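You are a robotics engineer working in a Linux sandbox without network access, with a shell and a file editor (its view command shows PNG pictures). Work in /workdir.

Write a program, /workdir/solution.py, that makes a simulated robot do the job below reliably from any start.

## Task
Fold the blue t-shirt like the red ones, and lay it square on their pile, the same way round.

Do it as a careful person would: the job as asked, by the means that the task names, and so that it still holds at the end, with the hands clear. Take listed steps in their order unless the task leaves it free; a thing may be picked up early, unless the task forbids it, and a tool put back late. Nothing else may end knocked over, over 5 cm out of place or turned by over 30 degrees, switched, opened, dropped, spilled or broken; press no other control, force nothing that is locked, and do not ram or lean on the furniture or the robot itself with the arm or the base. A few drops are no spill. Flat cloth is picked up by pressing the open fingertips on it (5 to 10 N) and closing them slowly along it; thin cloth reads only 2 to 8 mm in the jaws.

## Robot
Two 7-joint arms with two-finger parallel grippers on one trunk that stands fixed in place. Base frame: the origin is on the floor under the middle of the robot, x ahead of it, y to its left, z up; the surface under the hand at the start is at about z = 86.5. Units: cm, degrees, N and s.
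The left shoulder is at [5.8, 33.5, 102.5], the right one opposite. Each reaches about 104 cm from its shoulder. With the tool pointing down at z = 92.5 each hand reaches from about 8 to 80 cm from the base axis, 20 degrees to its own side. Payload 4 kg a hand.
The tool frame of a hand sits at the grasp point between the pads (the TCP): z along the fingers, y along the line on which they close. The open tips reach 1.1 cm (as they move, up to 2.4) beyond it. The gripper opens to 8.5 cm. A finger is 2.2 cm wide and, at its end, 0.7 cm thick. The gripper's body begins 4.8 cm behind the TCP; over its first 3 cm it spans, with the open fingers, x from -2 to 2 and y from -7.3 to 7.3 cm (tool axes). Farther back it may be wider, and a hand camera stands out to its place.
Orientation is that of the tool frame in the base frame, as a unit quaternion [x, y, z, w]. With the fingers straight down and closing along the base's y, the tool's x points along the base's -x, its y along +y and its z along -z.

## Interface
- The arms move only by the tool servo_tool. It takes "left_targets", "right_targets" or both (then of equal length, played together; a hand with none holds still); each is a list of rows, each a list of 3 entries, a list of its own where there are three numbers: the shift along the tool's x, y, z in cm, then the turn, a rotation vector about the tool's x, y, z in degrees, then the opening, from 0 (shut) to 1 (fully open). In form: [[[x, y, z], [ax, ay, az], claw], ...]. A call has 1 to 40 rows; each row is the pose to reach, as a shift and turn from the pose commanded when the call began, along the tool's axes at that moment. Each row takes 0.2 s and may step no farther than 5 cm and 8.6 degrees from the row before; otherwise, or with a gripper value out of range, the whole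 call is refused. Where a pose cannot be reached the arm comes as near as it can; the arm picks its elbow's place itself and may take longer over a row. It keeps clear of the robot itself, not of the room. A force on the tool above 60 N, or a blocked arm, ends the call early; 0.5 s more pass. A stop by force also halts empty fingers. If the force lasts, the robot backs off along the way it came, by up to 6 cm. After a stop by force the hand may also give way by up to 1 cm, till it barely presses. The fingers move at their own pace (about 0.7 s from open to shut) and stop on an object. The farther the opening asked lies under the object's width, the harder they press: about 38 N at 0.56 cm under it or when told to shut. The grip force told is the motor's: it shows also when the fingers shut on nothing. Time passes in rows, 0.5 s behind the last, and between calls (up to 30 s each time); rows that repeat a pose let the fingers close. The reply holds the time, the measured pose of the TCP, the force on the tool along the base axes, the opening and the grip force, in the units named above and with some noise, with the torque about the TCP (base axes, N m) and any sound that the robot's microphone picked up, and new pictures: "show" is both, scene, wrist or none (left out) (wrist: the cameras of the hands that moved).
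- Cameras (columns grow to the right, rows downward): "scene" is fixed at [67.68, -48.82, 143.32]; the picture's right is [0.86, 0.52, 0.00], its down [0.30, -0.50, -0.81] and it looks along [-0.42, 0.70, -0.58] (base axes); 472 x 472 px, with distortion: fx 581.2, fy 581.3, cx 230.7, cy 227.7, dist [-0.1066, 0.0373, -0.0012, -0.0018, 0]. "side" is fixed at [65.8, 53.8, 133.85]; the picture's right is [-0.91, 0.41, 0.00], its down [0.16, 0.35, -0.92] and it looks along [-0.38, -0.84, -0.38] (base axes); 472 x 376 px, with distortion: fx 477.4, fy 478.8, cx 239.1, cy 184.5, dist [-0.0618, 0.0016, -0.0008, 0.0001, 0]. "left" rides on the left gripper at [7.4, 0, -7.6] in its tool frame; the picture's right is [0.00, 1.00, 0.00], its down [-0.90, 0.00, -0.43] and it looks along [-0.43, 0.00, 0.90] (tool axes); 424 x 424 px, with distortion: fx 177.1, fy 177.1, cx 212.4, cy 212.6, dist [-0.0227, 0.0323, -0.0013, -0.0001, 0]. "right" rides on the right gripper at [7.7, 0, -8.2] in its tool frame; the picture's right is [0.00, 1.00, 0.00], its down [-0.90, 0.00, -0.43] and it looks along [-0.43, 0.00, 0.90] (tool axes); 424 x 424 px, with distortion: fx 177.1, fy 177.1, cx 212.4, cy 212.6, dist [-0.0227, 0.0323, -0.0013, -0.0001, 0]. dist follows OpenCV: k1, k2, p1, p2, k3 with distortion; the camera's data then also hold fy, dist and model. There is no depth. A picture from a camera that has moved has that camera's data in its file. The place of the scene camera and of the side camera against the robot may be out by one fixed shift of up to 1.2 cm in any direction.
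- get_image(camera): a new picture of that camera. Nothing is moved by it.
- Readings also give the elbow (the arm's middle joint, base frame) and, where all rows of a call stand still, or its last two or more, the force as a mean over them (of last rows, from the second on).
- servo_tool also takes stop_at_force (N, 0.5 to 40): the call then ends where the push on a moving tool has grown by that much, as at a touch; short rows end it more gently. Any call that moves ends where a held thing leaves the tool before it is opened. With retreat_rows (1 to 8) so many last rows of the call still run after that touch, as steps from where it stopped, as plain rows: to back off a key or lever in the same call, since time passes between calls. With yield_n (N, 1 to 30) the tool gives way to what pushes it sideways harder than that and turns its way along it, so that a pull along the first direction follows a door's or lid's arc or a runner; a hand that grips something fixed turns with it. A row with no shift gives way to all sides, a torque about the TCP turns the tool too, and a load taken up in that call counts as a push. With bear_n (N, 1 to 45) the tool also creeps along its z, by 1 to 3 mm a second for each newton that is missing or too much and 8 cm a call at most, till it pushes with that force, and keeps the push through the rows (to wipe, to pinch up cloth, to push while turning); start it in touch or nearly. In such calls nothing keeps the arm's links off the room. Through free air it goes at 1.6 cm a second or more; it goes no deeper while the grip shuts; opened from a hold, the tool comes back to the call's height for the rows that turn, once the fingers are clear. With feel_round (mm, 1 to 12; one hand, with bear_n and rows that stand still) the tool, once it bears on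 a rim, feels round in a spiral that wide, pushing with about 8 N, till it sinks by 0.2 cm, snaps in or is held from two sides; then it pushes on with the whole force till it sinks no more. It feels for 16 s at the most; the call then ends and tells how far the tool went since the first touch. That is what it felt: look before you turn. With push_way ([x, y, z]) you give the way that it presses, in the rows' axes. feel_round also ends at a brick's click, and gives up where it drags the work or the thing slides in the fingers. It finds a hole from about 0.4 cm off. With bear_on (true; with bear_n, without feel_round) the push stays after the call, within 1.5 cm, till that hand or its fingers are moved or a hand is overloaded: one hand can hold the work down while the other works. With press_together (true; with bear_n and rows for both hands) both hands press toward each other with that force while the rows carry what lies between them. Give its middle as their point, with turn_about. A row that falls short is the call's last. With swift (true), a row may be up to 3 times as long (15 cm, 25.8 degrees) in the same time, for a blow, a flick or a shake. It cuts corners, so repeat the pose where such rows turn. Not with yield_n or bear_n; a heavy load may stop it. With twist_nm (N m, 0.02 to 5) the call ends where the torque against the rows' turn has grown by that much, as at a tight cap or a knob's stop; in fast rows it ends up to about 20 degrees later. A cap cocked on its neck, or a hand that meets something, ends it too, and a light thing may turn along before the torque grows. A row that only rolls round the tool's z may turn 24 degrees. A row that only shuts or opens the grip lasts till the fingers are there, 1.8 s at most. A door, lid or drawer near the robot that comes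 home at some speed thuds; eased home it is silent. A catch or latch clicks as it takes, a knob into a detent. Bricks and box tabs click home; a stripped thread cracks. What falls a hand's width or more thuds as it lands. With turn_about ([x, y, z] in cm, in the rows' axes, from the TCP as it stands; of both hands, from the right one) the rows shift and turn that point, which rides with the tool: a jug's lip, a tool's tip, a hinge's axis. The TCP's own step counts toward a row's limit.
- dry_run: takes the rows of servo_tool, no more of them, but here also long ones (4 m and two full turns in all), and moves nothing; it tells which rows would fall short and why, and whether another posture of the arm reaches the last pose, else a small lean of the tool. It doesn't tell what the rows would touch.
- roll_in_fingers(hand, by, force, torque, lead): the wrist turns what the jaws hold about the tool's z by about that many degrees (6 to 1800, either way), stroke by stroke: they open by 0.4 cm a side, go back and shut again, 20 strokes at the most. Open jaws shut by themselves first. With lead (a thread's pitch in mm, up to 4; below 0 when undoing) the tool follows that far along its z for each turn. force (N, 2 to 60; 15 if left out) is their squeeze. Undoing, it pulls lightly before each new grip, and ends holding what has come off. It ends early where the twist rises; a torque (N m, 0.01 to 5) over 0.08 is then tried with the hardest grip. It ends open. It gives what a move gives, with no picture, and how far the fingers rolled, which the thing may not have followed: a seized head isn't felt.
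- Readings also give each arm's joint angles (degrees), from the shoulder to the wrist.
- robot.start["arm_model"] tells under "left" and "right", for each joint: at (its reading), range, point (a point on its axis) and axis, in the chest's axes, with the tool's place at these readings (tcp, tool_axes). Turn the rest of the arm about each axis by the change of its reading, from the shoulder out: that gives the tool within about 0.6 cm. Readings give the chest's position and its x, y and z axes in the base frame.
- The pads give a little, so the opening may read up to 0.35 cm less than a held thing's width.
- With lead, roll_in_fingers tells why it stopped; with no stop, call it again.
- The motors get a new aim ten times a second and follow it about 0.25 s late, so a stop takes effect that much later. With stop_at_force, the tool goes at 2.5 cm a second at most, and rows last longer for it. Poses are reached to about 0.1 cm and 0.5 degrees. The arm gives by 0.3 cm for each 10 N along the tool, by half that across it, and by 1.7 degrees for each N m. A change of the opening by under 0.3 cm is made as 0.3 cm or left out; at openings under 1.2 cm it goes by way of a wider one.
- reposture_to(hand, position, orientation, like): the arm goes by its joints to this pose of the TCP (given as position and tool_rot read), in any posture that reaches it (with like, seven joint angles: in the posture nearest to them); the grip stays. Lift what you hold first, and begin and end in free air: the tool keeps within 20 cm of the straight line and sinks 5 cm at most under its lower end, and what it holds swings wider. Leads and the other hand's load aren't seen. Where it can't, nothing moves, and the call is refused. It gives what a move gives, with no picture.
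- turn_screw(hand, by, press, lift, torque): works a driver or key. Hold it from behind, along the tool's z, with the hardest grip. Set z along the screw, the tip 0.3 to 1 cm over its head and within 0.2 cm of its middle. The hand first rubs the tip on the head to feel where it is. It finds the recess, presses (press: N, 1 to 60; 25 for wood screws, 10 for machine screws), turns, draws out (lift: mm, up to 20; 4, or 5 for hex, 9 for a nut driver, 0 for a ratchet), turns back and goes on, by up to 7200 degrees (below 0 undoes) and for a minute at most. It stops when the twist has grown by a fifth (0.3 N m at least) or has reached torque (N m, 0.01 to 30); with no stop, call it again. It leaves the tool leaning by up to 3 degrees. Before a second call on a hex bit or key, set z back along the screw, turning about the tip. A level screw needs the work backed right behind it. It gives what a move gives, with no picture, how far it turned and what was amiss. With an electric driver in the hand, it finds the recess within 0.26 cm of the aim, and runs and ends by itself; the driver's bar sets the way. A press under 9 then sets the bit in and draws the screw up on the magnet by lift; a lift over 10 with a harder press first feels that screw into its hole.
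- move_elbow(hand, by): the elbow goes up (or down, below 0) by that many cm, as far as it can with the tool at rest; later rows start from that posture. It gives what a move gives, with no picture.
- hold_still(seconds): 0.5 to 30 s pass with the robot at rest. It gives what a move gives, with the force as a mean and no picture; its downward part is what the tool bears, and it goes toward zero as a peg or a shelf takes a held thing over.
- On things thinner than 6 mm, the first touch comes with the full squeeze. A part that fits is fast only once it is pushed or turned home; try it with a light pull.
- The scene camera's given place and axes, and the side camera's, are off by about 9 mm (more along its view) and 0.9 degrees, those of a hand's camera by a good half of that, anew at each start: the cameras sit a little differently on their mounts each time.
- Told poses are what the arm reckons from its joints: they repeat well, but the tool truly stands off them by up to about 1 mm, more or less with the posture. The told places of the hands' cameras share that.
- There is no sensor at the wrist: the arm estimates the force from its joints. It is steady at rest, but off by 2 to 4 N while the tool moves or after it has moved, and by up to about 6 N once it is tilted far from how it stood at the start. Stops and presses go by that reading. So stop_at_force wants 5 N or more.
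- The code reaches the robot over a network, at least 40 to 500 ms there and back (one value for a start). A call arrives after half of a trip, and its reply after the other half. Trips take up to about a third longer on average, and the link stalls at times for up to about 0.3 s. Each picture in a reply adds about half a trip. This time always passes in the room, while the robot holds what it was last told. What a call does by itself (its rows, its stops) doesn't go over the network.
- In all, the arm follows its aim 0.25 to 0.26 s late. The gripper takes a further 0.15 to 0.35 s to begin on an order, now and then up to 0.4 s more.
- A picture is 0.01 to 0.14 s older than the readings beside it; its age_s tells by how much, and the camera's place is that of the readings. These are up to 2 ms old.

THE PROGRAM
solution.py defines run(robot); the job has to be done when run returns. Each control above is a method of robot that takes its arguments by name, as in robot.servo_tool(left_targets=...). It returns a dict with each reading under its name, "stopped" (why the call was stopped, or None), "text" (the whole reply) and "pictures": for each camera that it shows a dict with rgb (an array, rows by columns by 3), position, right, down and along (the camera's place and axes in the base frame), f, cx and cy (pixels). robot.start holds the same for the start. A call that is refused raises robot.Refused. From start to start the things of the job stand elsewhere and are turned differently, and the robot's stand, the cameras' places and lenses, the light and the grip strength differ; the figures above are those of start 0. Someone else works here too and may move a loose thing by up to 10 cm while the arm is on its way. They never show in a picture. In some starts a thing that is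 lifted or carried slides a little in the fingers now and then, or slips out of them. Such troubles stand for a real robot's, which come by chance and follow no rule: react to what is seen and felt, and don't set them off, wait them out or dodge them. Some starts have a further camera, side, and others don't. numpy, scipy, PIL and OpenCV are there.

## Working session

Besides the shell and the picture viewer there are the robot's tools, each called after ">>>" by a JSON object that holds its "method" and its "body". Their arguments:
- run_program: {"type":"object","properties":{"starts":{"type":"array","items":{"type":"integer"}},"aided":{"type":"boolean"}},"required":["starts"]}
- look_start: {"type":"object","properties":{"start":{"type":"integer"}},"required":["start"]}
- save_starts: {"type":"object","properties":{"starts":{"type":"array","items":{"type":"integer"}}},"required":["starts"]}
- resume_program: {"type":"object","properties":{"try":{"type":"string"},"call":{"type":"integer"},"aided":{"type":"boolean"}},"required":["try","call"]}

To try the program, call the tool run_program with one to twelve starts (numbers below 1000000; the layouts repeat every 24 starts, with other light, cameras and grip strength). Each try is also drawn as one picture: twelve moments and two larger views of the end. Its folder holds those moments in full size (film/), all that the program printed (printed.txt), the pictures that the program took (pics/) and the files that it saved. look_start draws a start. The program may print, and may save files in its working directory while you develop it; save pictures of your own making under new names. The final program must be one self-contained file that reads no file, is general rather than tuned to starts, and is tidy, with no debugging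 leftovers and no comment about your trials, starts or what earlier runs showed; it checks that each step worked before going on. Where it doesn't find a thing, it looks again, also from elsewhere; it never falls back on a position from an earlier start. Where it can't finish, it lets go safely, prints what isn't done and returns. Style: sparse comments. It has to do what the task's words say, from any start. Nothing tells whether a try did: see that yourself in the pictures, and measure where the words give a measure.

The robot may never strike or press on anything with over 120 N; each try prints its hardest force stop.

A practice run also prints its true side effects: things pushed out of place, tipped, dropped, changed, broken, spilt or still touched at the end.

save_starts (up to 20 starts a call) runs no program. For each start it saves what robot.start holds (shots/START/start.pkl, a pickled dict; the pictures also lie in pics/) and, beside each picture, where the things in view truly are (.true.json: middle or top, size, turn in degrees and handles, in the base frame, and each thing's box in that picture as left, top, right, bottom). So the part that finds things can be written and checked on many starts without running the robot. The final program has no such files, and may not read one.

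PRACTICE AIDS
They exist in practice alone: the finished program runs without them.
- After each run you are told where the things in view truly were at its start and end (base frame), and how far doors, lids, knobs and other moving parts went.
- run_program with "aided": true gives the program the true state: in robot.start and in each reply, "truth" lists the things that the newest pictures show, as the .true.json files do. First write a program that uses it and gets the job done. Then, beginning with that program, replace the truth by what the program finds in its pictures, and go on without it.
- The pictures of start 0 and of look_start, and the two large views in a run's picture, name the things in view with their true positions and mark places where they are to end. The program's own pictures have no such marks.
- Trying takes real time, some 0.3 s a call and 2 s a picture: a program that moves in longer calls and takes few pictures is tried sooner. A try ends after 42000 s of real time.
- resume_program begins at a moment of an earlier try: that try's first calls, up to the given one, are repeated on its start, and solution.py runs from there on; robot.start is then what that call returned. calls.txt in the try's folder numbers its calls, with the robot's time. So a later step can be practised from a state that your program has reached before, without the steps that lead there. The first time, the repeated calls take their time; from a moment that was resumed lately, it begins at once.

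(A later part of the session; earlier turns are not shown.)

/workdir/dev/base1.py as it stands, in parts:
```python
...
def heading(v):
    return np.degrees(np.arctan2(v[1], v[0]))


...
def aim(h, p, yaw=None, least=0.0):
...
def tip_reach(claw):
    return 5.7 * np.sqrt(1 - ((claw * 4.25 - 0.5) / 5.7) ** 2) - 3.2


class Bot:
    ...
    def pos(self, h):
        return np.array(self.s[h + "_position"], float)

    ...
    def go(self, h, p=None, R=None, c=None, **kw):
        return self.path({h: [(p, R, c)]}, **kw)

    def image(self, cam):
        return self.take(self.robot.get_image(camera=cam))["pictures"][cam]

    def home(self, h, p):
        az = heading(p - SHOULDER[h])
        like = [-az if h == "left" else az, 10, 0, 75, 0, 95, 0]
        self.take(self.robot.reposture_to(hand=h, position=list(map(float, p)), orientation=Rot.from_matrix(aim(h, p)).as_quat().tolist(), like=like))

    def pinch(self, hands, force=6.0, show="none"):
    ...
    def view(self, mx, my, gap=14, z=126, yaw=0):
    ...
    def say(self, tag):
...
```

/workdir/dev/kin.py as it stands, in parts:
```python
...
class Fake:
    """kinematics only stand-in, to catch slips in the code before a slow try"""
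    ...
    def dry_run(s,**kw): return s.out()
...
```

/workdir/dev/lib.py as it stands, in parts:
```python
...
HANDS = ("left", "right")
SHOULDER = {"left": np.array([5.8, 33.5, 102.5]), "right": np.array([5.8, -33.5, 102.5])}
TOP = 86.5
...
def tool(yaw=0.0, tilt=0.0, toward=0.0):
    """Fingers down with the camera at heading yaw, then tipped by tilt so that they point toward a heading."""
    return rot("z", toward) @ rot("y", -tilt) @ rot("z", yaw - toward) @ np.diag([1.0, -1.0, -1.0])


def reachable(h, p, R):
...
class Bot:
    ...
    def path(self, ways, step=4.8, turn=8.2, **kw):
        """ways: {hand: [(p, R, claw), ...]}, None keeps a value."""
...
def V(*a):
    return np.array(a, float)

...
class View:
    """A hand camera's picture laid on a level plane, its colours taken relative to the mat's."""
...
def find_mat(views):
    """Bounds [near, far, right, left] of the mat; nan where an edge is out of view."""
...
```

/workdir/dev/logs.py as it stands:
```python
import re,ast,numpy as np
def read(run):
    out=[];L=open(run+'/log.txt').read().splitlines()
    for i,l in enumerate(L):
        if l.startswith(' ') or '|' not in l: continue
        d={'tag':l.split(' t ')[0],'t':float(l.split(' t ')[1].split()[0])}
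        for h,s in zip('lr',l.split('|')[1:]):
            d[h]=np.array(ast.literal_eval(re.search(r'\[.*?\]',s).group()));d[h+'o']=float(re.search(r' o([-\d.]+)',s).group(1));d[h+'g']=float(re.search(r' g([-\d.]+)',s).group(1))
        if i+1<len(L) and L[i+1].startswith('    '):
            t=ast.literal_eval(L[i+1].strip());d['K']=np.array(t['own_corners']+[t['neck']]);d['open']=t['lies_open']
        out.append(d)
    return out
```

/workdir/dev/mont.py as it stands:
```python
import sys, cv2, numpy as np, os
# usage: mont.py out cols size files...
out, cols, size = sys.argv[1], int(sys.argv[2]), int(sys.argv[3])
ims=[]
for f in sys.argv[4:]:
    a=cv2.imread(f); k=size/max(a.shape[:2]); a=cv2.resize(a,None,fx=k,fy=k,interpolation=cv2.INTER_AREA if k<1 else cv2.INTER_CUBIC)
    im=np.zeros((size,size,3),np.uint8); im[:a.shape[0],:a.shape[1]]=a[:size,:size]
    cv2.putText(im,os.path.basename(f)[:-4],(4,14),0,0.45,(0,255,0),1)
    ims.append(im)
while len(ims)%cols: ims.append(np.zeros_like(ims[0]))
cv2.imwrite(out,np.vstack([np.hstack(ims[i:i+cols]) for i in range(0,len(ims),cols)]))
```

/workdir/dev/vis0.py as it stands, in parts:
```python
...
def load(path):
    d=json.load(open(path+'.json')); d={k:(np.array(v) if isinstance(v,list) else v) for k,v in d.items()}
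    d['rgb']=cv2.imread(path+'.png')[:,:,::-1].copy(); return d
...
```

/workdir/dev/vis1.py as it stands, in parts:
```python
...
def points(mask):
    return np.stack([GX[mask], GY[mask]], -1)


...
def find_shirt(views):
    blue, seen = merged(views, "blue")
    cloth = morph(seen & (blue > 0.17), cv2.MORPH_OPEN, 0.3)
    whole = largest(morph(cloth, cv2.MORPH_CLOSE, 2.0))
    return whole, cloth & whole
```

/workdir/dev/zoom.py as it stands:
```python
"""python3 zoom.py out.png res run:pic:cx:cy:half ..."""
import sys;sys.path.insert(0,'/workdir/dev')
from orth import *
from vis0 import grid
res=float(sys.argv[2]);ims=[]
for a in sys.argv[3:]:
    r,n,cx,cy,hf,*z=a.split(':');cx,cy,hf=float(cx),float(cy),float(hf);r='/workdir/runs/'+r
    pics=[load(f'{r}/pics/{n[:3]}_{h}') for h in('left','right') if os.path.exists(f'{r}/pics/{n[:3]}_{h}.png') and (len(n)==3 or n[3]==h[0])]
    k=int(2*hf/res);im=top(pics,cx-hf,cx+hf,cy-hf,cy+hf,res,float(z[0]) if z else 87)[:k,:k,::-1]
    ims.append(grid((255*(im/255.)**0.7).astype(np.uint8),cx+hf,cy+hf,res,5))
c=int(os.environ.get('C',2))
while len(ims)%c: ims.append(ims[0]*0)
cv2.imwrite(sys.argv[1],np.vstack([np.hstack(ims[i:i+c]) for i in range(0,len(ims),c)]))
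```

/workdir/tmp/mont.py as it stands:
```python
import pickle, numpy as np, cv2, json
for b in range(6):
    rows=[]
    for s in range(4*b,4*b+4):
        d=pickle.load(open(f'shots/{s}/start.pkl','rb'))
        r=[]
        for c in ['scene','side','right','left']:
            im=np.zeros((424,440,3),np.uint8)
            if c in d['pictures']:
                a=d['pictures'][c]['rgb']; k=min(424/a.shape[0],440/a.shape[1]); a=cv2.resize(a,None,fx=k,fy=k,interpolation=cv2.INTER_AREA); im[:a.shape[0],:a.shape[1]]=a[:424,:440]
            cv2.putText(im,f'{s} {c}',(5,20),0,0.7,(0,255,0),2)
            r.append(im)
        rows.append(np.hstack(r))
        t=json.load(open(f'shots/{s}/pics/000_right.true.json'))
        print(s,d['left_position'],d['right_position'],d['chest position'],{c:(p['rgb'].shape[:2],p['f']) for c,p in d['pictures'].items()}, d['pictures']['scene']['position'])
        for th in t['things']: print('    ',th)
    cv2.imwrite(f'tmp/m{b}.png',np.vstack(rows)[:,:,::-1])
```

View /workdir/tmp/a.png

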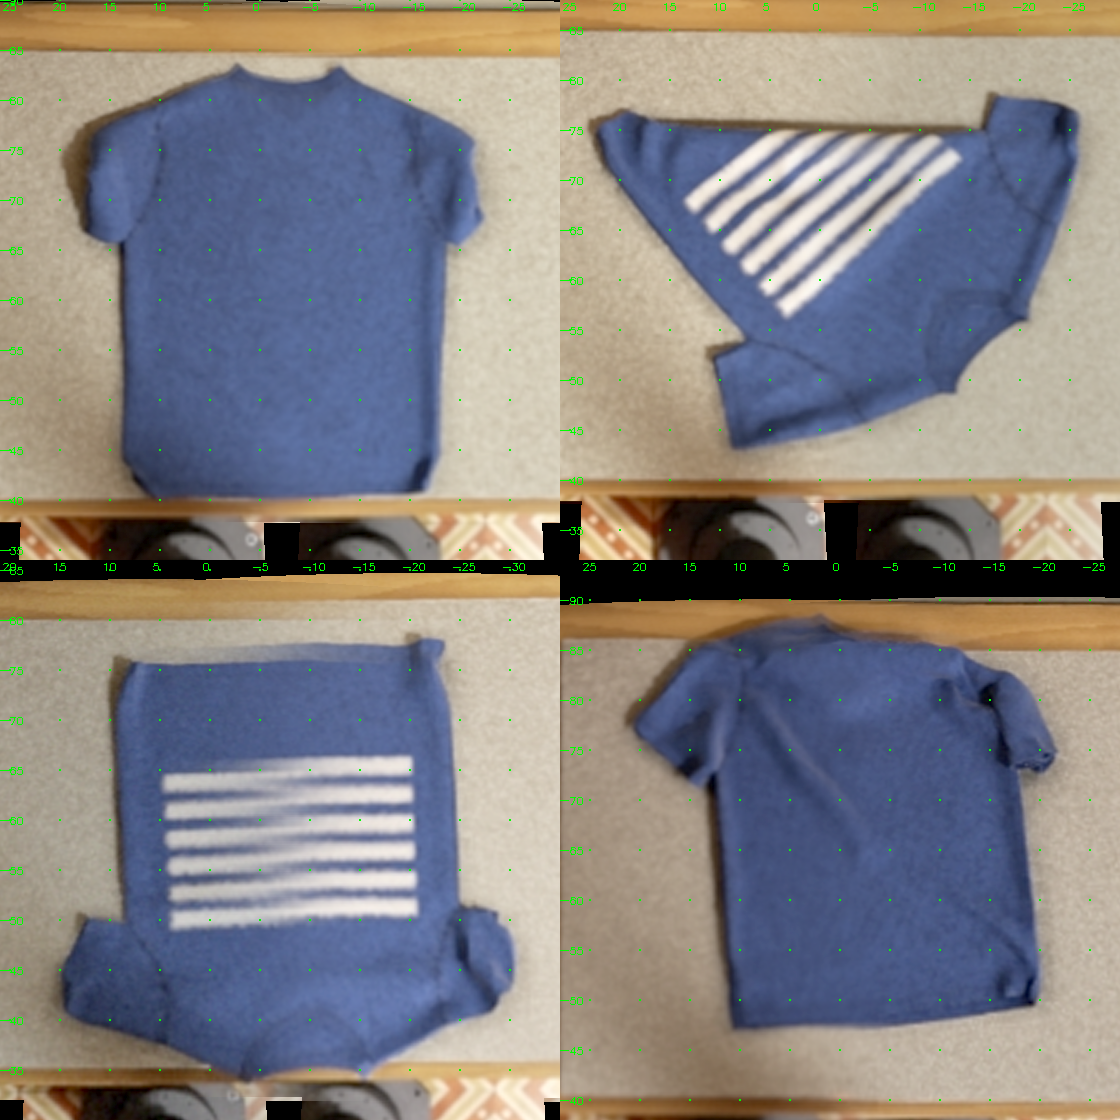

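```bash
cd /workdir/dev; cat > /tmp/c.py <<'E'
import sys;sys.path.insert(0,'/workdir/dev')
from lib import *
def chain(h,p,R):
    w=p-31*R[:,2]-SHOULDER[h];d=np.linalg.norm(w)
    a=(42.1**2-31.4**2+d*d)/(2*d);up=np.array([0,0,1.])-w*w[2]/d**2
    e=w*a/d+up/np.linalg.norm(up)*np.sqrt(max(42.1**2-a*a,0))
    ch=[SHOULDER[h],SHOULDER[h]+e,SHOULDER[h]+w,p-5*R[:,2]]
    return np.vstack([np.linspace(a,b,14) for a,b in zip(ch,ch[1:])])
def gap(A,B): return np.linalg.norm(A[:,None]-B[None],axis=2).min()
def lean(h,p,least):
    for t in np.arange(least,70,2):
        R=tool(0,t,0)
        if reachable(h,p,R): return t,R
    return 99,R
for near in (25,40):
  for xs in ((4,37),(10,43)):
    for y in (-20,-10,0,10,20,35,50):
        s=f'near {near} {xs} y {y}: '
        for far,nr in (HANDS,HANDS[::-1]):
            pf,pn=V(near+xs[1],y,89),V(near+xs[0],y,89)
            tf,Rf=lean(far,pf,0);o=[]
            for l in (0,20):
                tn,Rn=lean(nr,pn,l);o.append('%d/%d'%(tn,gap(chain(far,pf,Rf),chain(nr,pn,Rn))))
            s+=f' far={far[0]} tilt {tf} near(tilt/gap) {o};'
        print(s)
E
python3 /tmp/c.py; grep -rn "dry_run" /workdir/dev/*.py | head -3; grep -h -i -A3 "dry\|short" /workdir/runs/*/printed.txt | head -20 | cut -c1-400
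```

```text
near 25 (4, 37) y -20:  far=l tilt 26 near(tilt/gap) ['0/15', '99/32']; far=r tilt 0 near(tilt/gap) ['0/10', '20/10'];
near 25 (4, 37) y -10:  far=l tilt 8 near(tilt/gap) ['0/18', '20/25']; far=r tilt 0 near(tilt/gap) ['0/14', '20/16'];
near 25 (4, 37) y 0:  far=l tilt 0 near(tilt/gap) ['0/17', '20/22']; far=r tilt 0 near(tilt/gap) ['0/17', '20/22'];
near 25 (4, 37) y 10:  far=l tilt 0 near(tilt/gap) ['0/14', '20/16']; far=r tilt 8 near(tilt/gap) ['0/18', '20/25'];
near 25 (4, 37) y 20:  far=l tilt 0 near(tilt/gap) ['0/10', '20/10']; far=r tilt 26 near(tilt/gap) ['0/15', '99/32'];
near 25 (4, 37) y 35:  far=l tilt 0 near(tilt/gap) ['28/1', '28/1']; far=r tilt 99 near(tilt/gap) ['99/12', '99/12'];
near 25 (4, 37) y 50:  far=l tilt 0 near(tilt/gap) ['99/4', '99/4']; far=r tilt 99 near(tilt/gap) ['0/4', '99/12'];
near 25 (10, 43) y -20:  far=l tilt 36 near(tilt/gap) ['0/11', '99/18']; far=r tilt 0 near(tilt/gap) ['0/8', '20/9'];
near 25 (10, 43) y -10:  far=l tilt 18 near(tilt/gap) ['0/14', '20/21']; far=r tilt 0 near(tilt/gap) ['0/12', '20/15'];
near 25 (10, 43) y 0:  far=l tilt 6 near(tilt/gap) ['0/14', '20/20']; far=r tilt 6 near(tilt/gap) ['0/14', '20/20'];
near 25 (10, 43) y 10:  far=l tilt 0 near(tilt/gap) ['0/12', '20/15']; far=r tilt 18 near(tilt/gap) ['0/14', '20/21'];
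near 25 (10, 43) y 20:  far=l tilt 0 near(tilt/gap) ['0/8', '20/9']; far=r tilt 36 near(tilt/gap) ['0/11', '99/18'];
near 25 (10, 43) y 35:  far=l tilt 0 near(tilt/gap) ['36/1', '36/1']; far=r tilt 99 near(tilt/gap) ['0/3', '99/12'];
near 25 (10, 43) y 50:  far=l tilt 0 near(tilt/gap) ['99/1', '99/1']; far=r tilt 99 near(tilt/gap) ['0/4', '99/12'];
near 40 (4, 37) y -20:  far=l tilt 56 near(tilt/gap) ['0/5', '20/10']; far=r tilt 8 near(tilt/gap) ['0/6', '20/7'];
near 40 (4, 37) y -10:  far=l tilt 34 near(tilt/gap) ['0/9', '20/16']; far=r tilt 14 near(tilt/gap) ['0/9', '20/12'];
near 40 (4, 37) y 0:  far=l tilt 22 near(tilt/gap) ['0/10', '20/16']; far=r tilt 22 near(tilt/gap) ['0/10', '20/16'];
near 40 (4, 37) y 10:  far=l tilt 14 near(tilt/gap) ['0/9', '20/12']; far=r tilt 34 near(tilt/gap) ['0/9', '20/16'];
near 40 (4, 37) y 20:  far=l tilt 8 near(tilt/gap) ['0/6', '20/7']; far=r tilt 56 near(tilt/gap) ['0/5', '20/10'];
near 40 (4, 37) y 35:  far=l tilt 6 near(tilt/gap) ['50/1', '50/1']; far=r tilt 99 near(tilt/gap) ['0/3', '20/7'];
near 40 (4, 37) y 50:  far=l tilt 10 near(tilt/gap) ['99/5', '99/5']; far=r tilt 99 near(tilt/gap) ['0/4', '20/7'];
near 40 (10, 43) y -20:  far=l tilt 99 near(tilt/gap) ['0/3', '20/6']; far=r tilt 20 near(tilt/gap) ['4/5', '20/7'];
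near 40 (10, 43) y -10:  far=l tilt 48 near(tilt/gap) ['0/6', '20/11']; far=r tilt 24 near(tilt/gap) ['0/6', '20/11'];
near 40 (10, 43) y 0:  far=l tilt 34 near(tilt/gap) ['0/7', '20/12']; far=r tilt 34 near(tilt/gap) ['0/7', '20/12'];
near 40 (10, 43) y 10:  far=l tilt 24 near(tilt/gap) ['0/6', '20/11']; far=r tilt 48 near(tilt/gap) ['0/6', '20/11'];
near 40 (10, 43) y 20:  far=l tilt 20 near(tilt/gap) ['4/5', '20/7']; far=r tilt 99 near(tilt/gap) ['0/3', '20/6'];
near 40 (10, 43) y 35:  far=l tilt 18 near(tilt/gap) ['64/6', '64/6']; far=r tilt 99 near(tilt/gap) ['0/3', '20/6'];
near 40 (10, 43) y 50:  far=l tilt 20 near(tilt/gap) ['99/7', '99/7']; far=r tilt 99 near(tilt/gap) ['0/3', '20/7'];
/workdir/dev/kin.py:73:    def dry_run(s,**kw): return s.out()
```

```bash
cd /workdir/dev; cat > /tmp/l.py <<'E'
import sys,json,glob,pickle;sys.path.insert(0,'/workdir/dev')
from lib import *
for n in range(24):
    T={}
    for f in glob.glob(f'/workdir/shots/{n}/pics/*.true.json'):
        for t in json.load(open(f))['things']: T[(t['name'],tuple(t['centre']))]=t
    b=[k[1] for k in T if 'blue' in k[0]];r=[k[1] for k in T if 'red t' in k[0] and k[1][2]>89]
    s=pickle.load(open(f'/workdir/shots/{n}/start.pkl','rb'))
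    print(n,'blue',b[0][:2] if b else None,'pile',r[0][:2] if r else None,'mat',find_mat([View(s['pictures'][h],TOP) for h in HANDS]).round(),list(s['pictures']).count('side'))
E
python3 /tmp/l.py
```

```text
0 blue (54.0, -6.5) pile None mat [36. 80. nan 23.] 1
1 blue (47.8, 44.2) pile (39.5, -9.0) mat [25. 71.  2. 72.] 1
2 blue (59.3, 6.6) pile None mat [40. 84. nan 27.] 1
3 blue (48.2, 3.1) pile None mat [ 30.  76. -42.  27.] 1
4 blue (45.0, 52.6) pile (41.8, -8.1) mat [25. 70. nan 72.] 1
5 blue (40.7, 21.2) pile (41.6, -37.9) mat [ 25.  70. -26.  43.] 1
6 blue (42.4, -5.9) pile None mat [ 25.  70. -47.  23.] 1
7 blue (58.6, 7.2) pile None mat [40. 84. nan 27.] 1
8 blue (56.5, 1.7) pile None mat [40. 85. nan 27.] 1
9 blue (51.3, -3.5) pile None mat [ 35.  80. -48.   6.] 1
10 blue (48.5, 58.7) pile (47.0, -4.0) mat [30. 75.  9. 77.] 1
11 blue (48.7, 50.3) pile (50.1, -8.7) mat [35. 80.  4. 73.] 1
12 blue (58.8, 6.4) pile None mat [40. 45. nan 28.] 1
13 blue (46.3, -6.3) pile (39.5, -59.0) mat [ 26.  69. -46.  22.] 1
14 blue (44.3, 50.5) pile (44.5, -9.0) mat [30. 76. nan 73.] 1
15 blue (41.1, 13.5) pile (39.4, -38.8) mat [ 25.  71. -28.  42.] 1
16 blue (52.7, 58.3) pile (43.8, -4.0) mat [30. 76.  7. nan] 1
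17 blue (50.6, 26.4) pile (44.8, -33.4) mat [ 30.  76. -22.  47.] 1
18 blue (57.6, -4.8) pile None mat [ 34.  80. -48.  22.] 1
19 blue (54.8, -5.8) pile None mat [ 34.  82. -49.  22.] 1
20 blue (53.8, -7.1) pile None mat [ 35.  79. -47.  nan] 1
21 blue (55.0, 2.4) pile None mat [ 34.  79. -48.  22.] 1
22 blue (60.2, 38.3) pile (54.5, -14.0) mat [40. 44. -2. 67.] 1
23 blue (52.6, 17.4) pile None mat [ 40.  84. -33.  37.] 1
```

```bash
cd /workdir/dev; cat > e7.py <<'E'

def P3(xy, z):
    return V(xy[0], xy[1], z)


def nrm(v):
    return v / np.linalg.norm(v)


def grip_pose(h, xy, close, claw, z=TOP, least=0):
    best = None
    tip = P3(xy, z + 0.55)
    az = heading(tip - SHOULDER[h])
    for dev in range(-90, 91, 5):
        yaw = az + (close + dev + 90 - az + 90) % 180 - 90
        for tilt in range(least, 60, 2):
            R = tool(yaw, tilt, yaw)
            p = tip - tip_reach(claw) * R[:, 2] + [0, 0, 1.1 * abs(R[2, 0])]
            if reachable(h, p, R):
                cost = (dev / 20) ** 2 + (tilt / 25) ** 2
                if best is None or cost < best[0]:
                    best = (cost, p, R, yaw)
                break
    return best


def hold(h, tip, yaw, lean):
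    """pose with the shut fingertips at tip, pointing as near to lean (a level vector, degrees) as reach allows"""
    out = nrm((tip - SHOULDER[h]) * [1, 1, 0])
    for more in range(0, 140, 2):
        v = lean + out * more
        R = tool(yaw, np.linalg.norm(v), heading(v))
        p = tip - 2.45 * R[:, 2]
        if reachable(h, p, R):
            break
    return p, R


def grab2(b, grips, claw=0.45, z=TOP, least=0):
    ways, yaws, b.goal = {}, {}, {}
    for h, (xy, close) in grips.items():
        _, g, R, yaws[h] = grip_pose(h, xy, close, claw, z, least)
        b.goal[h] = g
        ways[h] = [(g + [0, 0, 8], R, claw), (g + [0, 0, 1.5], R, claw), (g, R, claw)]
    b.path(ways)
    b.pinch(grips)
    b.say("pinched")
    return yaws


def park(b, h):
    p = V(32, 40 if h == "left" else -40, 118)
    b.go(h, p, aim(h, p, 0))


def arc(h, A, B, yaw, rise, tilt, zend, n=6):
    d = nrm(P3(A - B, 0))
    way = []
    for a in np.linspace(0, np.pi, n + 1)[1:]:
        u = (1 - np.cos(a)) / 2
        tip = P3(A + (B - A) * u, TOP + 0.5 + rise * np.sin(a) + zend * u)
        way.append((*hold(h, tip, yaw, d * tilt * a / np.pi), 0))
    p, R, _ = way[-1]
    return way + [(p, R, 0), (p, R, 0.35), (p, R, 0.35), (p - 3 * R[:, 2] + [0, 0, 1], R, 0.35), (p - 3 * R[:, 2] + [0, 0, 6], R, 0.35)]


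def peek(b, h, xy, z=118):
    p = P3(xy, z) - [12, 0, 0]
    R = tool(0, 15, 0)
    b.go(h, p, R if reachable(h, p, R) else aim(h, p, 0, 15), 1, show="both")
    b.say("peek")


def run(robot):
    b = Bot(robot)
    b.mode = "pos"
    b.last = None
    cy = -2.3
    r = robot.dry_run(left_targets=[[[60, 0, 0], [0, 0, 0], 1], [[0, 40, 0], [0, 0, 0], 1]])
    print({k: v for k, v in r.items() if k not in ("pictures", "truth")}, file=open("dry.txt", "w"))
    for h, o, s, order in (("left", "right", 1, (0, 1)), ("right", "left", -1, (1, 0))):
        park(b, o)
        for k in order:
            A = (V(73, cy + s * 18.3), V(43.5, cy + s * 15.4))[k]
            B = V(A[0] + (0.5, -0.5)[k], 2 * (cy + s * 9.2) - A[1])
            y = grab2(b, {h: (A, 90)})[h]
            b.path({h: arc(h, A, B, y, 0.35 * np.linalg.norm(A - B), 30, 1.5)})
            peek(b, h, V(60, cy))
    park(b, "right")
    A = {"left": V(79, cy + 7.5), "right": V(79, cy - 7.5)}
    b.path({h: [(p := V(55, cy + s * 14, 112), aim(h, p, 0), 0.45)] for h, s in zip(HANDS, (1, -1))})
    ys = grab2(b, {h: (A[h], 90) for h in HANDS}, z=TOP + 0.2)
    b.path({h: arc(h, A[h], A[h] - [36, 0], ys[h], 13, 40, 2.5, 8) for h in HANDS})
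    b.view(62, cy)
    b.image("scene")
    b.image("side")
E
cat base1.py vis1.py e7.py > ../solution.py; cat > fk.py <<'E'
import sys,os; sys.path[:0]=['/workdir','/workdir/dev']
import solution, kin, json
for n in sys.argv[1:]:
    print('==',n)
    solution.Bot.say=lambda s,t: None
    f=kin.Fake(int(n))
    if os.environ.get('HOME_'):
        b=solution.Bot(f)
        for h in solution.HANDS: b.home(h,solution.V(40,b.pos(h)[1],120))
        f.start.update(f.out())
    solution.run(f)
E
HOME_=1 python3 fk.py 2 | sed 's/elb\[[^]]*\]//g' | cut -c1-150; tail -3 ../runs/008_start2/calls.txt
```

```text
== 2
   reposture left 0.0 [ 26.  10.   0.  67.  -0. 103.   1.]
   reposture right 0.0 [ 35.  15.   1.  60.  -0. 105.   1.]
   [1] t10.3 n7 gap 30 r err 0.0 q[11, -7, 23, 88, 3, 99, 11] 
   [2] t13.6 n12 gap 57 l err 0.0 q[17, 58, 8, 40, -6, 78, -12] 
   [3] t16.5 n10 gap 63 l err 0.0 q[17, 58, 8, 40, -6, 78, -12] 
   [4] t19.8 n12 gap 38 l err 0.0 q[46, 59, 22, 29, 9, 80, -37] 
   [5] t22.1 n7 gap 37 l err 0.0 q[54, 26, 17, 50, 2, 93, -39] 
   [6] t24.8 n9 gap 41 l err 0.0 q[39, 26, 15, 104, -8, 51, -20] 
   [7] t27.7 n10 gap 54 l err 0.0 q[38, 26, 15, 104, -9, 50, -19] 
   [8] t31.0 n12 gap 25 l err 0.0 q[62, 48, 21, 52, 6, 103, -45] 
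   [9] t32.9 n5 gap 27 l err 0.0 q[56, 26, 20, 50, 1, 93, -39] 
   [10] t35.8 n10 gap 43 l err 0.0 q[35, -9, 40, 88, 6, 99, 6] 
   [11] t38.7 n10 gap 59 r err 0.0 q[26, 24, 6, 108, -3, 49, -19] 
   [12] t41.6 n10 gap 59 r err 0.0 q[26, 24, 6, 108, -3, 48, -19] 
   [13] t44.9 n12 gap 29 r err 0.0 q[57, 42, 11, 63, 14, 97, -48] 
   [14] t46.8 n5 gap 32 r err 0.0 q[47, 21, 9, 58, 6, 90, -38] 
   [15] t49.9 n11 gap 46 r err 0.0 q[13, 58, 9, 40, -8, 81, -7] 
   [16] t52.8 n10 gap 66 r err 0.0 q[13, 59, 9, 39, -8, 80, -7] 
   [17] t56.3 n13 gap 41 r err 0.0 q[44, 58, 24, 31, 9, 82, -33] 
   [18] t58.6 n7 gap 40 r err 0.0 q[53, 21, 18, 59, 2, 89, -36] 
   [19] t61.3 n9 gap 47 r err 0.0 q[32, -9, 39, 88, 6, 99, 7] 
   [20] t63.8 n8 gap 28 l err 0.0 q[38, 33, 33, 50, -18, 101, -13]  r err 0.0 q[35, 31, 33, 55, -16, 98, -8] 
   [21] t66.5 n9 gap 15 l err 0.0 q[33, 61, 32, 39, -23, 65, -15]  r err 0.0 q[28, 62, 31, 37, -24, 70, -11] 
   [22] t69.4 n10 gap 15 l err 0.0 q[33, 62, 32, 39, -23, 65, -15]  r err 0.0 q[28, 62, 31, 37, -24, 70, -11] 
   [23] t74.7 n22 gap 15 l err 0.0 q[124, 21, 77, 123, 22, 28, -69]  r err 0.0 q[132, 15, 87, 129, 33, 26, -75] 
   [24] t77.0 n7 gap 15 l err 0.0 q[78, 18, 72, 57, -15, 102, -14]  r err 0.0 q[168, -10, 131, 61, 17, 99, -31] 
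27 106.7 s servo_tool
28 113.7 s servo_tool
29 116.5 s servo_tool
```

```bash
cd /workdir/dev; python3 - <<'E'
s=open('e7.py').read()
s=s.replace("ys[h], 13, 40, 2.5, 8)","ys[h], 13, 25, 2.5, 8)").replace("    b.view(62, cy)\n","    pics = b.view(62, cy)\n")
s+='''    whole, _ = find_shirt([View(pics[h], TOP + 2) for h in HANDS])
    P = points(whole)
    if robot.__class__.__name__ == "Fake":
        P = np.array([[40, -12], [62, 8]])
    x1, yc = np.percentile(P[:, 0], 99.5), np.median(P[:, 1])
    print("package", P.min(0), P.max(0))
    pile = V(54.5, -54)
    for t in b.s["truth"]:
        if "red t" in t["name"] and t["centre"][2] > 89:
            pile = V(*t["centre"][:2])
    park(b, "left")
    h = "right"
    _, g, R, _ = grip_pose(h, V(x1 - 1.2, yc), 0, 0.6, TOP + 0.4)
    R = tool(90)
    g = V(x1 - 1.2, yc, TOP + 0.95 + tip_reach(0.6))
    b.goal = {h: g}
    b.path({h: [(g + [0, 0, 12], R, 0.6), (g + [0, 0, 3], R, 0.6), (g, R, 0.6)]})
    b.pinch([h], show="both")
    b.say("pinched")
    b.path({h: [(g + [-4, 0, 8], None, 0), (g + [-14, 0, 20], None, 0), (g + [-16, 0, 30], None, 0)]}, show="scene")
    b.image("side")
    b.say("hang")
    xf = pile[0] + 11.4
    b.path({h: [(V(50, -30, 121), tool(0), 0), (P3(V(xf + 3, pile[1]), 119), tool(-90), 0), (None, None, 0), (None, None, 0)]}, show="scene")
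    b.say("over")
    way = []
    for s_, z, t in ((-2, 116, 0), (2, 111.5, 5), (16, 98, 25), (22, 93, 35)):
        way.append((*hold(h, V(xf - s_, pile[1], z), -90, V(t, 0, 0)), 0))
    p, R, _ = way[-1]
    b.path({h: way + [(p, R, 0), (p, R, 0.5), (p, R, 0.5), (p - 4 * R[:, 2], R, 0.5), (p - 4 * R[:, 2] + [0, 0, 8], R, 0.5)]}, step=3.5)
    b.say("laid")
    peek(b, h, pile)
'''
open('e7.py','w').write(s)
E
cat base1.py vis1.py e7.py > ../solution.py; HOME_=1 python3 fk.py 2 | sed 's/elb\[[^]]*\]//g' | cut -c1-150 | tail -11
```

```text
   [22] t69.4 n10 gap 15 l err 0.0 q[33, 62, 32, 39, -23, 65, -15]  r err 0.0 q[28, 62, 31, 37, -24, 70, -11] 
   [23] t74.7 n22 gap 15 l err 0.0 q[93, 13, 50, 110, 10, 44, -52]  r err 0.0 q[92, 7, 50, 115, 16, 42, -53] 
   [24] t77.0 n7 gap 15 l err 0.0 q[70, 15, 55, 57, -8, 100, -20]  r err 0.0 q[72, 11, 61, 61, -6, 99, -15] 
package [ 40 -12] [62  8]
   [25] t79.3 n7 gap 32 l err 0.0 q[71, -21, 57, 89, 18, 102, -12] 
   [26] t83.2 n15 gap 48 r err 0.0 q[42, 53, 32, 56, -26, 77, 75] 
   [27] t86.1 n10 gap 48 r err 0.0 q[43, 53, 32, 56, -26, 77, 75] 
   [28] t88.8 n9 gap 44 r err 0.0 q[53, 30, 37, 42, -19, 112, 62] 
   [29] t94.5 n24 gap 46 r err 5.7 q[-4, 51, 98, 25, -82, 115, -57] 
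   [30] t99.4 n20 gap 63 r err 0.0 q[28, 32, 118, 118, -63, 87, 14] 
   [31] t102.7 n12 gap 64 r err 0.0 q[28, 21, 97, 80, -35, 95, 62] 
```

```bash
cd /workdir/dev; python3 - <<'E'
s=open('e7.py').read()
s=s.replace("(P3(V(xf + 3, pile[1]), 119), tool(-90), 0)","(*hold(h, V(xf + 3, pile[1], 117.5), -90, V(0, 0, 0)), 0)")
open('e7.py','w').write(s)
E
cat base1.py vis1.py e7.py > ../solution.py; HOME_=1 python3 fk.py 2 | sed 's/elb\[[^]]*\]//g' | cut -c1-150 | tail -3
```

```text
   [29] t94.7 n25 gap 46 r err 0.0 q[3, 40, 71, 39, -52, 94, -53] 
   [30] t99.6 n20 gap 66 r err 0.0 q[18, -10, 62, 118, -23, 43, -31] 
   [31] t102.9 n12 gap 67 r err 0.0 q[23, 10, 74, 79, -21, 88, 49] 
```

>>> {"method": "resume_program", "body": {"try": "008_start2", "call": 29, "aided": true}}

```text
start 2: the program ran to its end; ended at 224 s after 35 calls; force stops 0; side effects: none; picture: runs/009_start2/film.png
truly, at the start (base frame, cm): small blue t-shirt middle [59.3, 6.6, 90.0], its own corners (two of the hem, then the upper outer ends) [[63.9, 7.3, 86.8], [59.8, 7.8, 86.6], [54.4, 13.6, 86.6], [61.8, -3.6, 86.6]], the middle of its top edge [54.1, 4.9, 87.1], 21% lying open
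truly, at the end (base frame, cm): small blue t-shirt middle [52.4, -53.4, 92.7], its own corners (two of the hem, then the upper outer ends) [[56.6, -53.9, 91.1], [54.3, -60.2, 91.2], [57.5, -55.8, 91.4], [57.2, -48.0, 90.7]], the middle of its top edge [64.7, -56.6, 92.6], 28% lying open; folded red t-shirt middle [54.5, -54.0, 89.6], turned -89.0 degrees; folded red t-shirt middle [55.5, -53.6, 87.5], turned -91.0 degrees
truly, parts that move: top left linen drawer slides from 0 (shut) to 328 (open) mm: 0 at the start, 0 to 0 on the way, 0 at the end; upper left linen drawer slides from 0 (shut) to 328 (open) mm: 0 at the start, 0 to 0 on the way, 0 at the end
package [ 37.75 -12.25] [55.75 11.5 ]
```

```bash
cd /workdir; ls runs/009_start2/pics | grep png | tr '\n' ' '; cat runs/009_start2/dry.txt | cut -c1-1500; python3 - <<'E'
import sys;sys.path.insert(0,'dev')
from logs import *
for d in read('runs/009_start2'): print(d['tag'],d['t'],d['l'],d['lo'],d['lg'],d['r'],d['ro'],d['rg'],d.get('open'))
E
grep -o "F\[[^]]*\]" runs/009_start2/log.txt | paste - - | head -20; grep -o "real [0-9]*" runs/009_start2/log.txt | tail -1
```

```text
046_left.png 046_right.png 054_left.png 054_scene.png 059_left.png 059_scene.png 065_right.png 065_scene.png 070_right.png 070_scene.png 077_left.png 077_right.png 079_scene.png 080_side.png 083_right.png 083_scene.png 084_scene.png 085_side.png 086_scene.png 088_right.png 088_scene.png {'stopped': None, 'text': 'left hand would fall short: row 1, 2 (row 1: joint 6 at its end (1 is at the shoulder); short by 49.8 cm and 0.0 degrees; no clear posture reaches the last pose from here)', 'left hand would fall short': 'row 1, 2 (row 1: joint 6 at its end (1 is at the shoulder); short by 49.8 cm and 0.0 degrees; no clear posture reaches the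 last pose from here)'}
pinched 125.9 [72.88 15.88 89.32] 0.36 37.2 [ 32.11 -39.89 117.99] 8.52 0.0 0.93
peek 132.5 [ 48.08  -2.27 117.93] 8.52 0.1 [ 32.11 -39.89 117.99] 8.52 0.2 0.75
pinched 139.0 [43.53 13.1  89.01] 0.0 28.2 [ 32.12 -39.89 117.99] 8.52 0.1 0.75
peek 144.7 [ 48.11  -2.27 118.  ] 8.48 0.2 [ 32.11 -39.87 118.01] 8.52 0.1 0.75
pinched 155.0 [ 31.95  39.98 117.92] 8.48 0.1 [ 43.58 -17.64  89.13] 0.23 36.2 0.74
peek 160.8 [ 31.96  39.97 117.92] 8.48 0.2 [ 48.13  -2.33 117.97] 8.48 0.1 0.61
pinched 167.0 [ 31.94  39.98 117.92] 8.48 0.1 [ 73.07 -20.51  89.29] 0.23 23.1 0.62
peek 173.2 [ 31.96  39.97 117.92] 8.48 0.0 [ 47.84  -2.22 117.93] 8.48 0.0 0.54
pinched 186.3 [78.23  5.19 89.54] 0.36 28.8 [78.52 -9.79 89.47] 0.48 9.1 0.53
view 194.6 [ 44.92  11.64 126.06] 8.52 0.0 [ 44.88 -16.17 125.95] 8.52 0.0 0.26
pinched 205.0 [ 31.94  39.94 117.99] 8.52 0.1 [54.32 -1.37 89.43] 0.64 28.2 0.23
hang 208.0 [ 31.95  39.95 117.98] 8.52 0.0 [ 38.23  -1.23 119.26] 0.6 26.9 0.12
over 214.4 [ 31.96  39.93 117.99] 8.52 0.2 [ 67.91 -53.79 119.77] 0.56 27.2 0.12
laid 220.6 [ 31.94  39.95 117.98] 8.52 0.0 [ 40.13 -53.98 106.29] 4.28 0.1 0.28
peek 223.8 [ 31.94  39.94 117.99] 8.52 0.1 [ 42.5  -53.99 118.03] 8.48 0.2 0.28
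F[0.7, 0.7, 4.9]	F[-1.0, 0.3, 0.1]
F[0.0, 0.9, 0.9]	F[0.0, -0.1, 0.4]
F[0.5, -0.5, 1.1]	F[0.3, 0.6, -1.0]
F[0.3, 0.0, 0.1]	F[0.3, 0.1, 1.1]
F[-1.4, 1.3, 0.5]	F[0.2, 0.2, 2.7]
F[-0.1, 1.9, 0.0]	F[0.9, -0.7, 0.1]
F[0.7, 2.7, 0.3]	F[-0.7, 0.4, 4.6]
F[1.8, 2.0, 0.6]	F[-0.7, -0.5, -1.1]
F[1.4, -0.1, 3.5]	F[-0.4, 0.2, 3.0]
F[0.3, 0.2, 0.0]	F[-0.4, 0.7, 0.6]
F[2.3, 0.5, 1.8]	F[-1.7, -0.6, 5.8]
F[2.1, 0.5, 1.1]	F[-0.8, -0.7, -1.0]
F[1.5, 0.9, 1.9]	F[0.4, -1.0, 0.2]
F[0.4, 0.8, 1.5]	F[-0.1, -0.2, 0.7]
F[0.8, 1.9, 0.3]	F[0.7, -0.6, 1.6]
real 1248
```

```bash
cd /workdir; R=009_start2; C=3 python3 dev/zoom.py tmp/a.png 0.13 $R:054:60:-2:26 $R:059:60:-2:26 $R:065:60:-2:26 $R:070:60:-2:26 $R:077:55:-2:26:89 $R:088:55:-54:26:92; P=runs/$R/pics; python3 dev/mont.py tmp/b.png 4 330 $P/070_scene.png $P/079_scene.png $P/080_side.png $P/083_right.png $P/084_scene.png $P/085_side.png $P/086_scene.png $P/088_right.png
```

```text
(no output)
```

View /workdir/tmp/a.png

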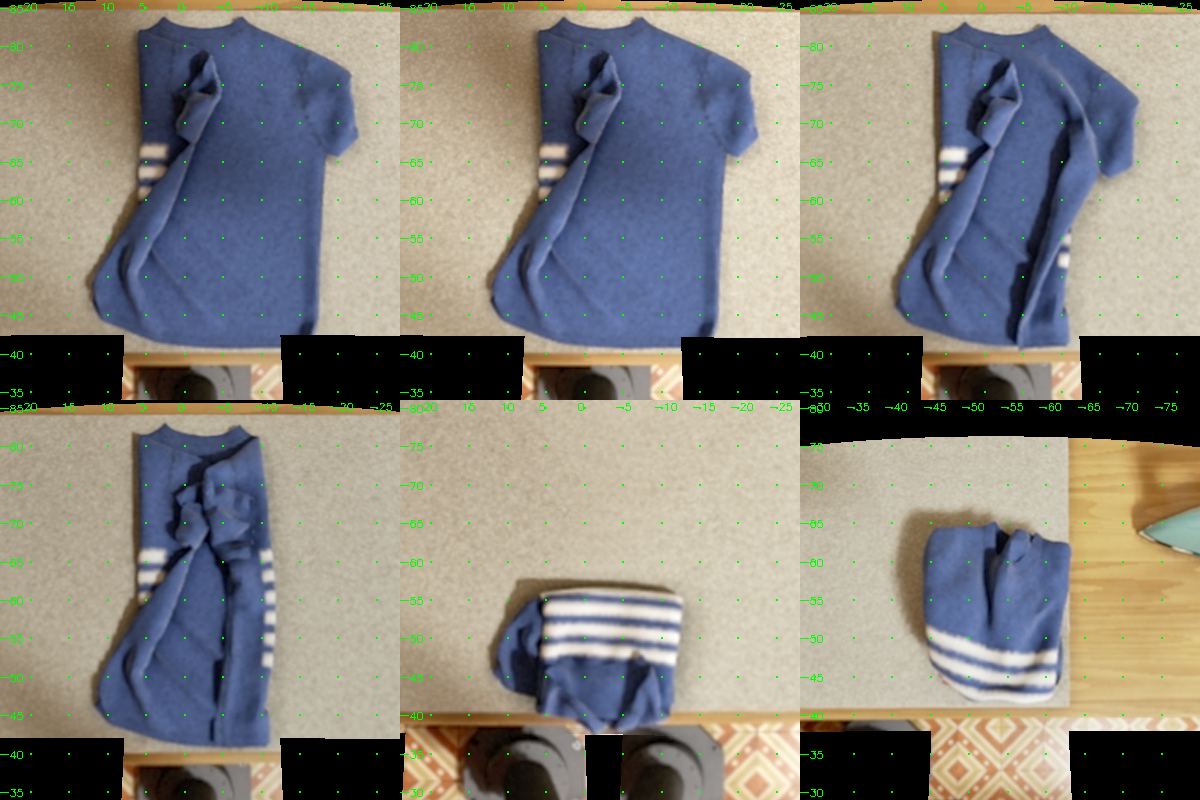

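View /workdir/tmp/b.png

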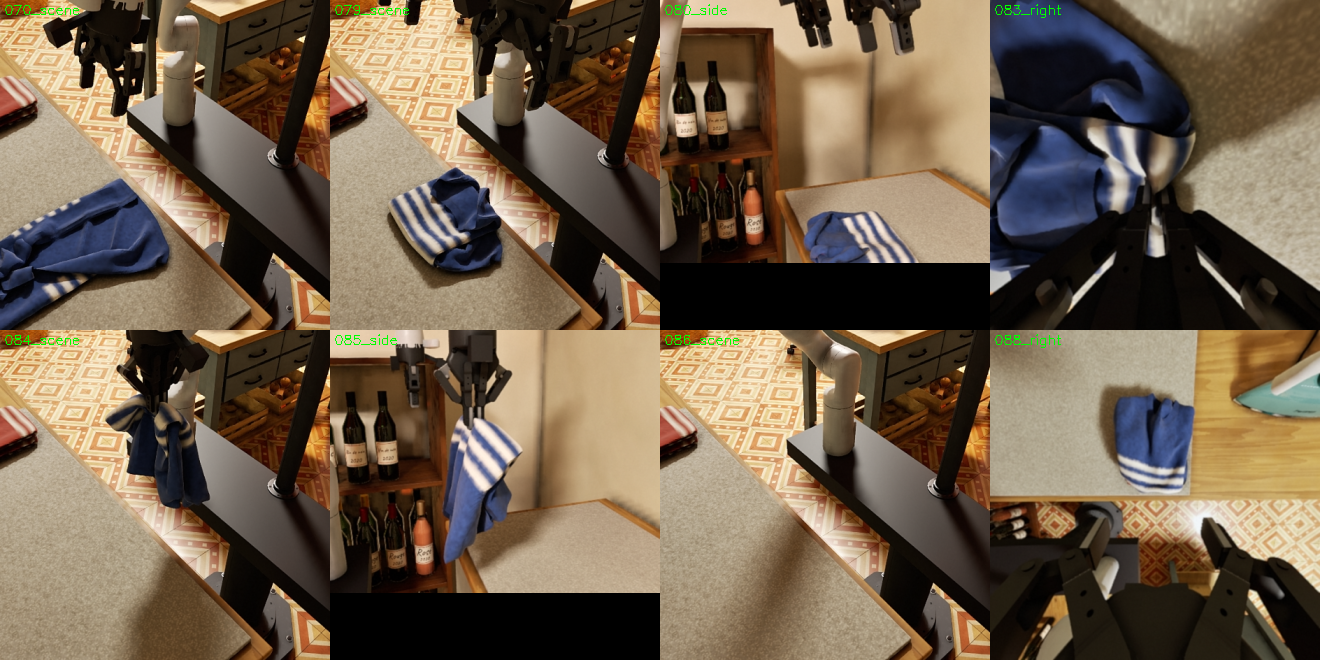

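```bash
cd /workdir; ls runs/008_start0/pics | head -30 | grep png | tr '\n' ' '; C=3 python3 dev/zoom.py tmp/a.png 0.08 008_start0:005r:54:-8:16 008_start0:008r:54:-8:16 008_start3:006r:48:2:16
```

```text
000_left.png 000_right.png 000_scene.png 000_side.png 005_left.png 005_right.png 006_left.png 006_right.png 008_left.png 008_right.png 016_left.png 016_right.png 028_left.png 028_right.png 036_left.png 
```

View /workdir/tmp/a.png

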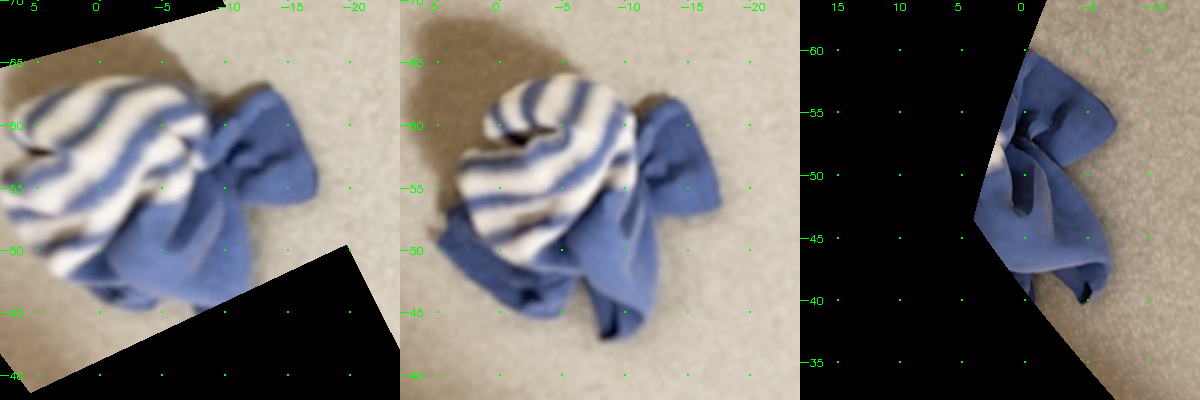

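```bash
cd /workdir; python3 - <<'E'
import sys;sys.path.insert(0,'dev')
from logs import *
np.set_printoptions(linewidth=200,precision=1,suppress=True)
for s,a in ((18,11),(7,12),(8,17)):
    print(s)
    for d in read(f'runs/008_start{s}')[a:]:
        if d['tag'] in('hang','shaken','laid'): print(' ',d['tag'],d['l'],d['r'],d['K'].tolist(),d['open'])
E
```

```text
18
  hang [ 48.1  13.4 124.7] [ 48.  -28.  124.6] [[53.1, -22.2, 91.4], [51.9, 7.0, 91.3], [48.1, 13.5, 122.4], [47.9, -28.2, 122.7], [44.2, -9.3, 116.3]] 0.25
  shaken [ 48.   13.5 125. ] [ 47.9 -28.  125.2] [[51.5, -22.9, 91.7], [52.1, 6.7, 91.5], [48.0, 13.6, 122.7], [47.7, -28.1, 123.3], [44.1, -9.3, 116.7]] 0.23
  laid [42.  13.5 94.9] [ 41.9 -27.9  94.8] [[75.7, -23.3, 88.2], [75.5, 7.2, 87.8], [41.7, 13.9, 86.7], [42.0, -28.7, 87.5], [34.5, -9.7, 86.7]] 0.94
  hang [ 47.9   6.2 132.8] [ 48.1 -20.6 132.7] [[49.3, -19.9, 130.7], [48.7, 5.7, 131.1], [49.7, 11.6, 98.2], [50.5, -24.6, 97.8], [49.8, -6.3, 90.7]] 0.15
  shaken [ 48.    6.2 133. ] [ 47.9 -20.8 133.1] [[49.1, -20.1, 131.1], [48.8, 5.7, 131.3], [47.6, 9.1, 97.9], [45.7, -24.0, 97.7], [45.1, -6.4, 90.6]] 0.21
  laid [76.9  6.3 94.7] [ 77.  -20.8  94.9] [[79.0, -21.6, 87.2], [78.5, 6.6, 87.7], [49.1, 10.9, 86.6], [50.0, -23.9, 86.6], [37.3, -7.3, 86.7]] 0.93
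7
  hang [ 48.1  11.1 132.8] [ 47.8 -15.5 132.8] [[48.5, -15.3, 130.7], [48.0, 11.6, 131.0], [50.5, 15.1, 101.0], [41.9, -18.8, 99.3], [46.6, -2.4, 92.7]] 0.17
  shaken [ 48.   11.2 133. ] [ 48.  -15.7 133.1] [[48.7, -15.5, 131.0], [47.9, 11.7, 131.2], [47.6, 12.5, 101.0], [46.6, -19.5, 99.1], [54.5, -2.8, 93.3]] 0.16
  laid [82.3 11.9 94.5] [ 82.4 -16.4  94.8] [[88.6, -15.4, 85.7], [84.0, 13.7, 87.4], [56.5, 14.0, 86.6], [54.8, -20.2, 86.6], [46.7, -1.5, 86.7]] 0.86
  hang [ 48.   10.3 130.7] [ 48.  -14.8 130.8] [[50.6, -27.0, 95.2], [43.0, -25.7, 87.3], [48.8, -15.9, 96.9], [48.2, -21.4, 118.0], [43.5, -12.9, 121.6]] 0.15
  laid [43.1 10.3 94.8] [ 43.2 -14.8  94.8] [[77.9, -17.4, 87.2], [83.9, -12.5, 87.0], [69.9, -9.8, 86.6], [50.2, -19.3, 86.6], [48.5, -9.7, 86.9]] 0.38
8
  hang [ 48.   10.7 130.5] [ 48.2 -14.2 130.8] [[43.2, -10.5, 96.3], [45.9, 8.4, 92.2], [46.9, 16.6, 121.1], [48.1, -21.6, 122.1], [52.7, -2.7, 124.0]] 0.17
  shaken [ 48.   10.7 131. ] [ 48.1 -14.3 131. ] [[45.8, -10.1, 96.2], [54.0, 8.2, 92.6], [47.0, 16.5, 121.4], [44.6, -19.4, 121.5], [52.4, -2.7, 124.2]] 0.19
  laid [81.7 10.7 94.8] [ 81.7 -14.2  94.8] [[50.1, -19.9, 88.4], [47.0, 9.6, 87.0], [77.6, 20.1, 87.5], [74.7, -21.0, 87.8], [86.3, -2.9, 86.7]] 0.85
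```

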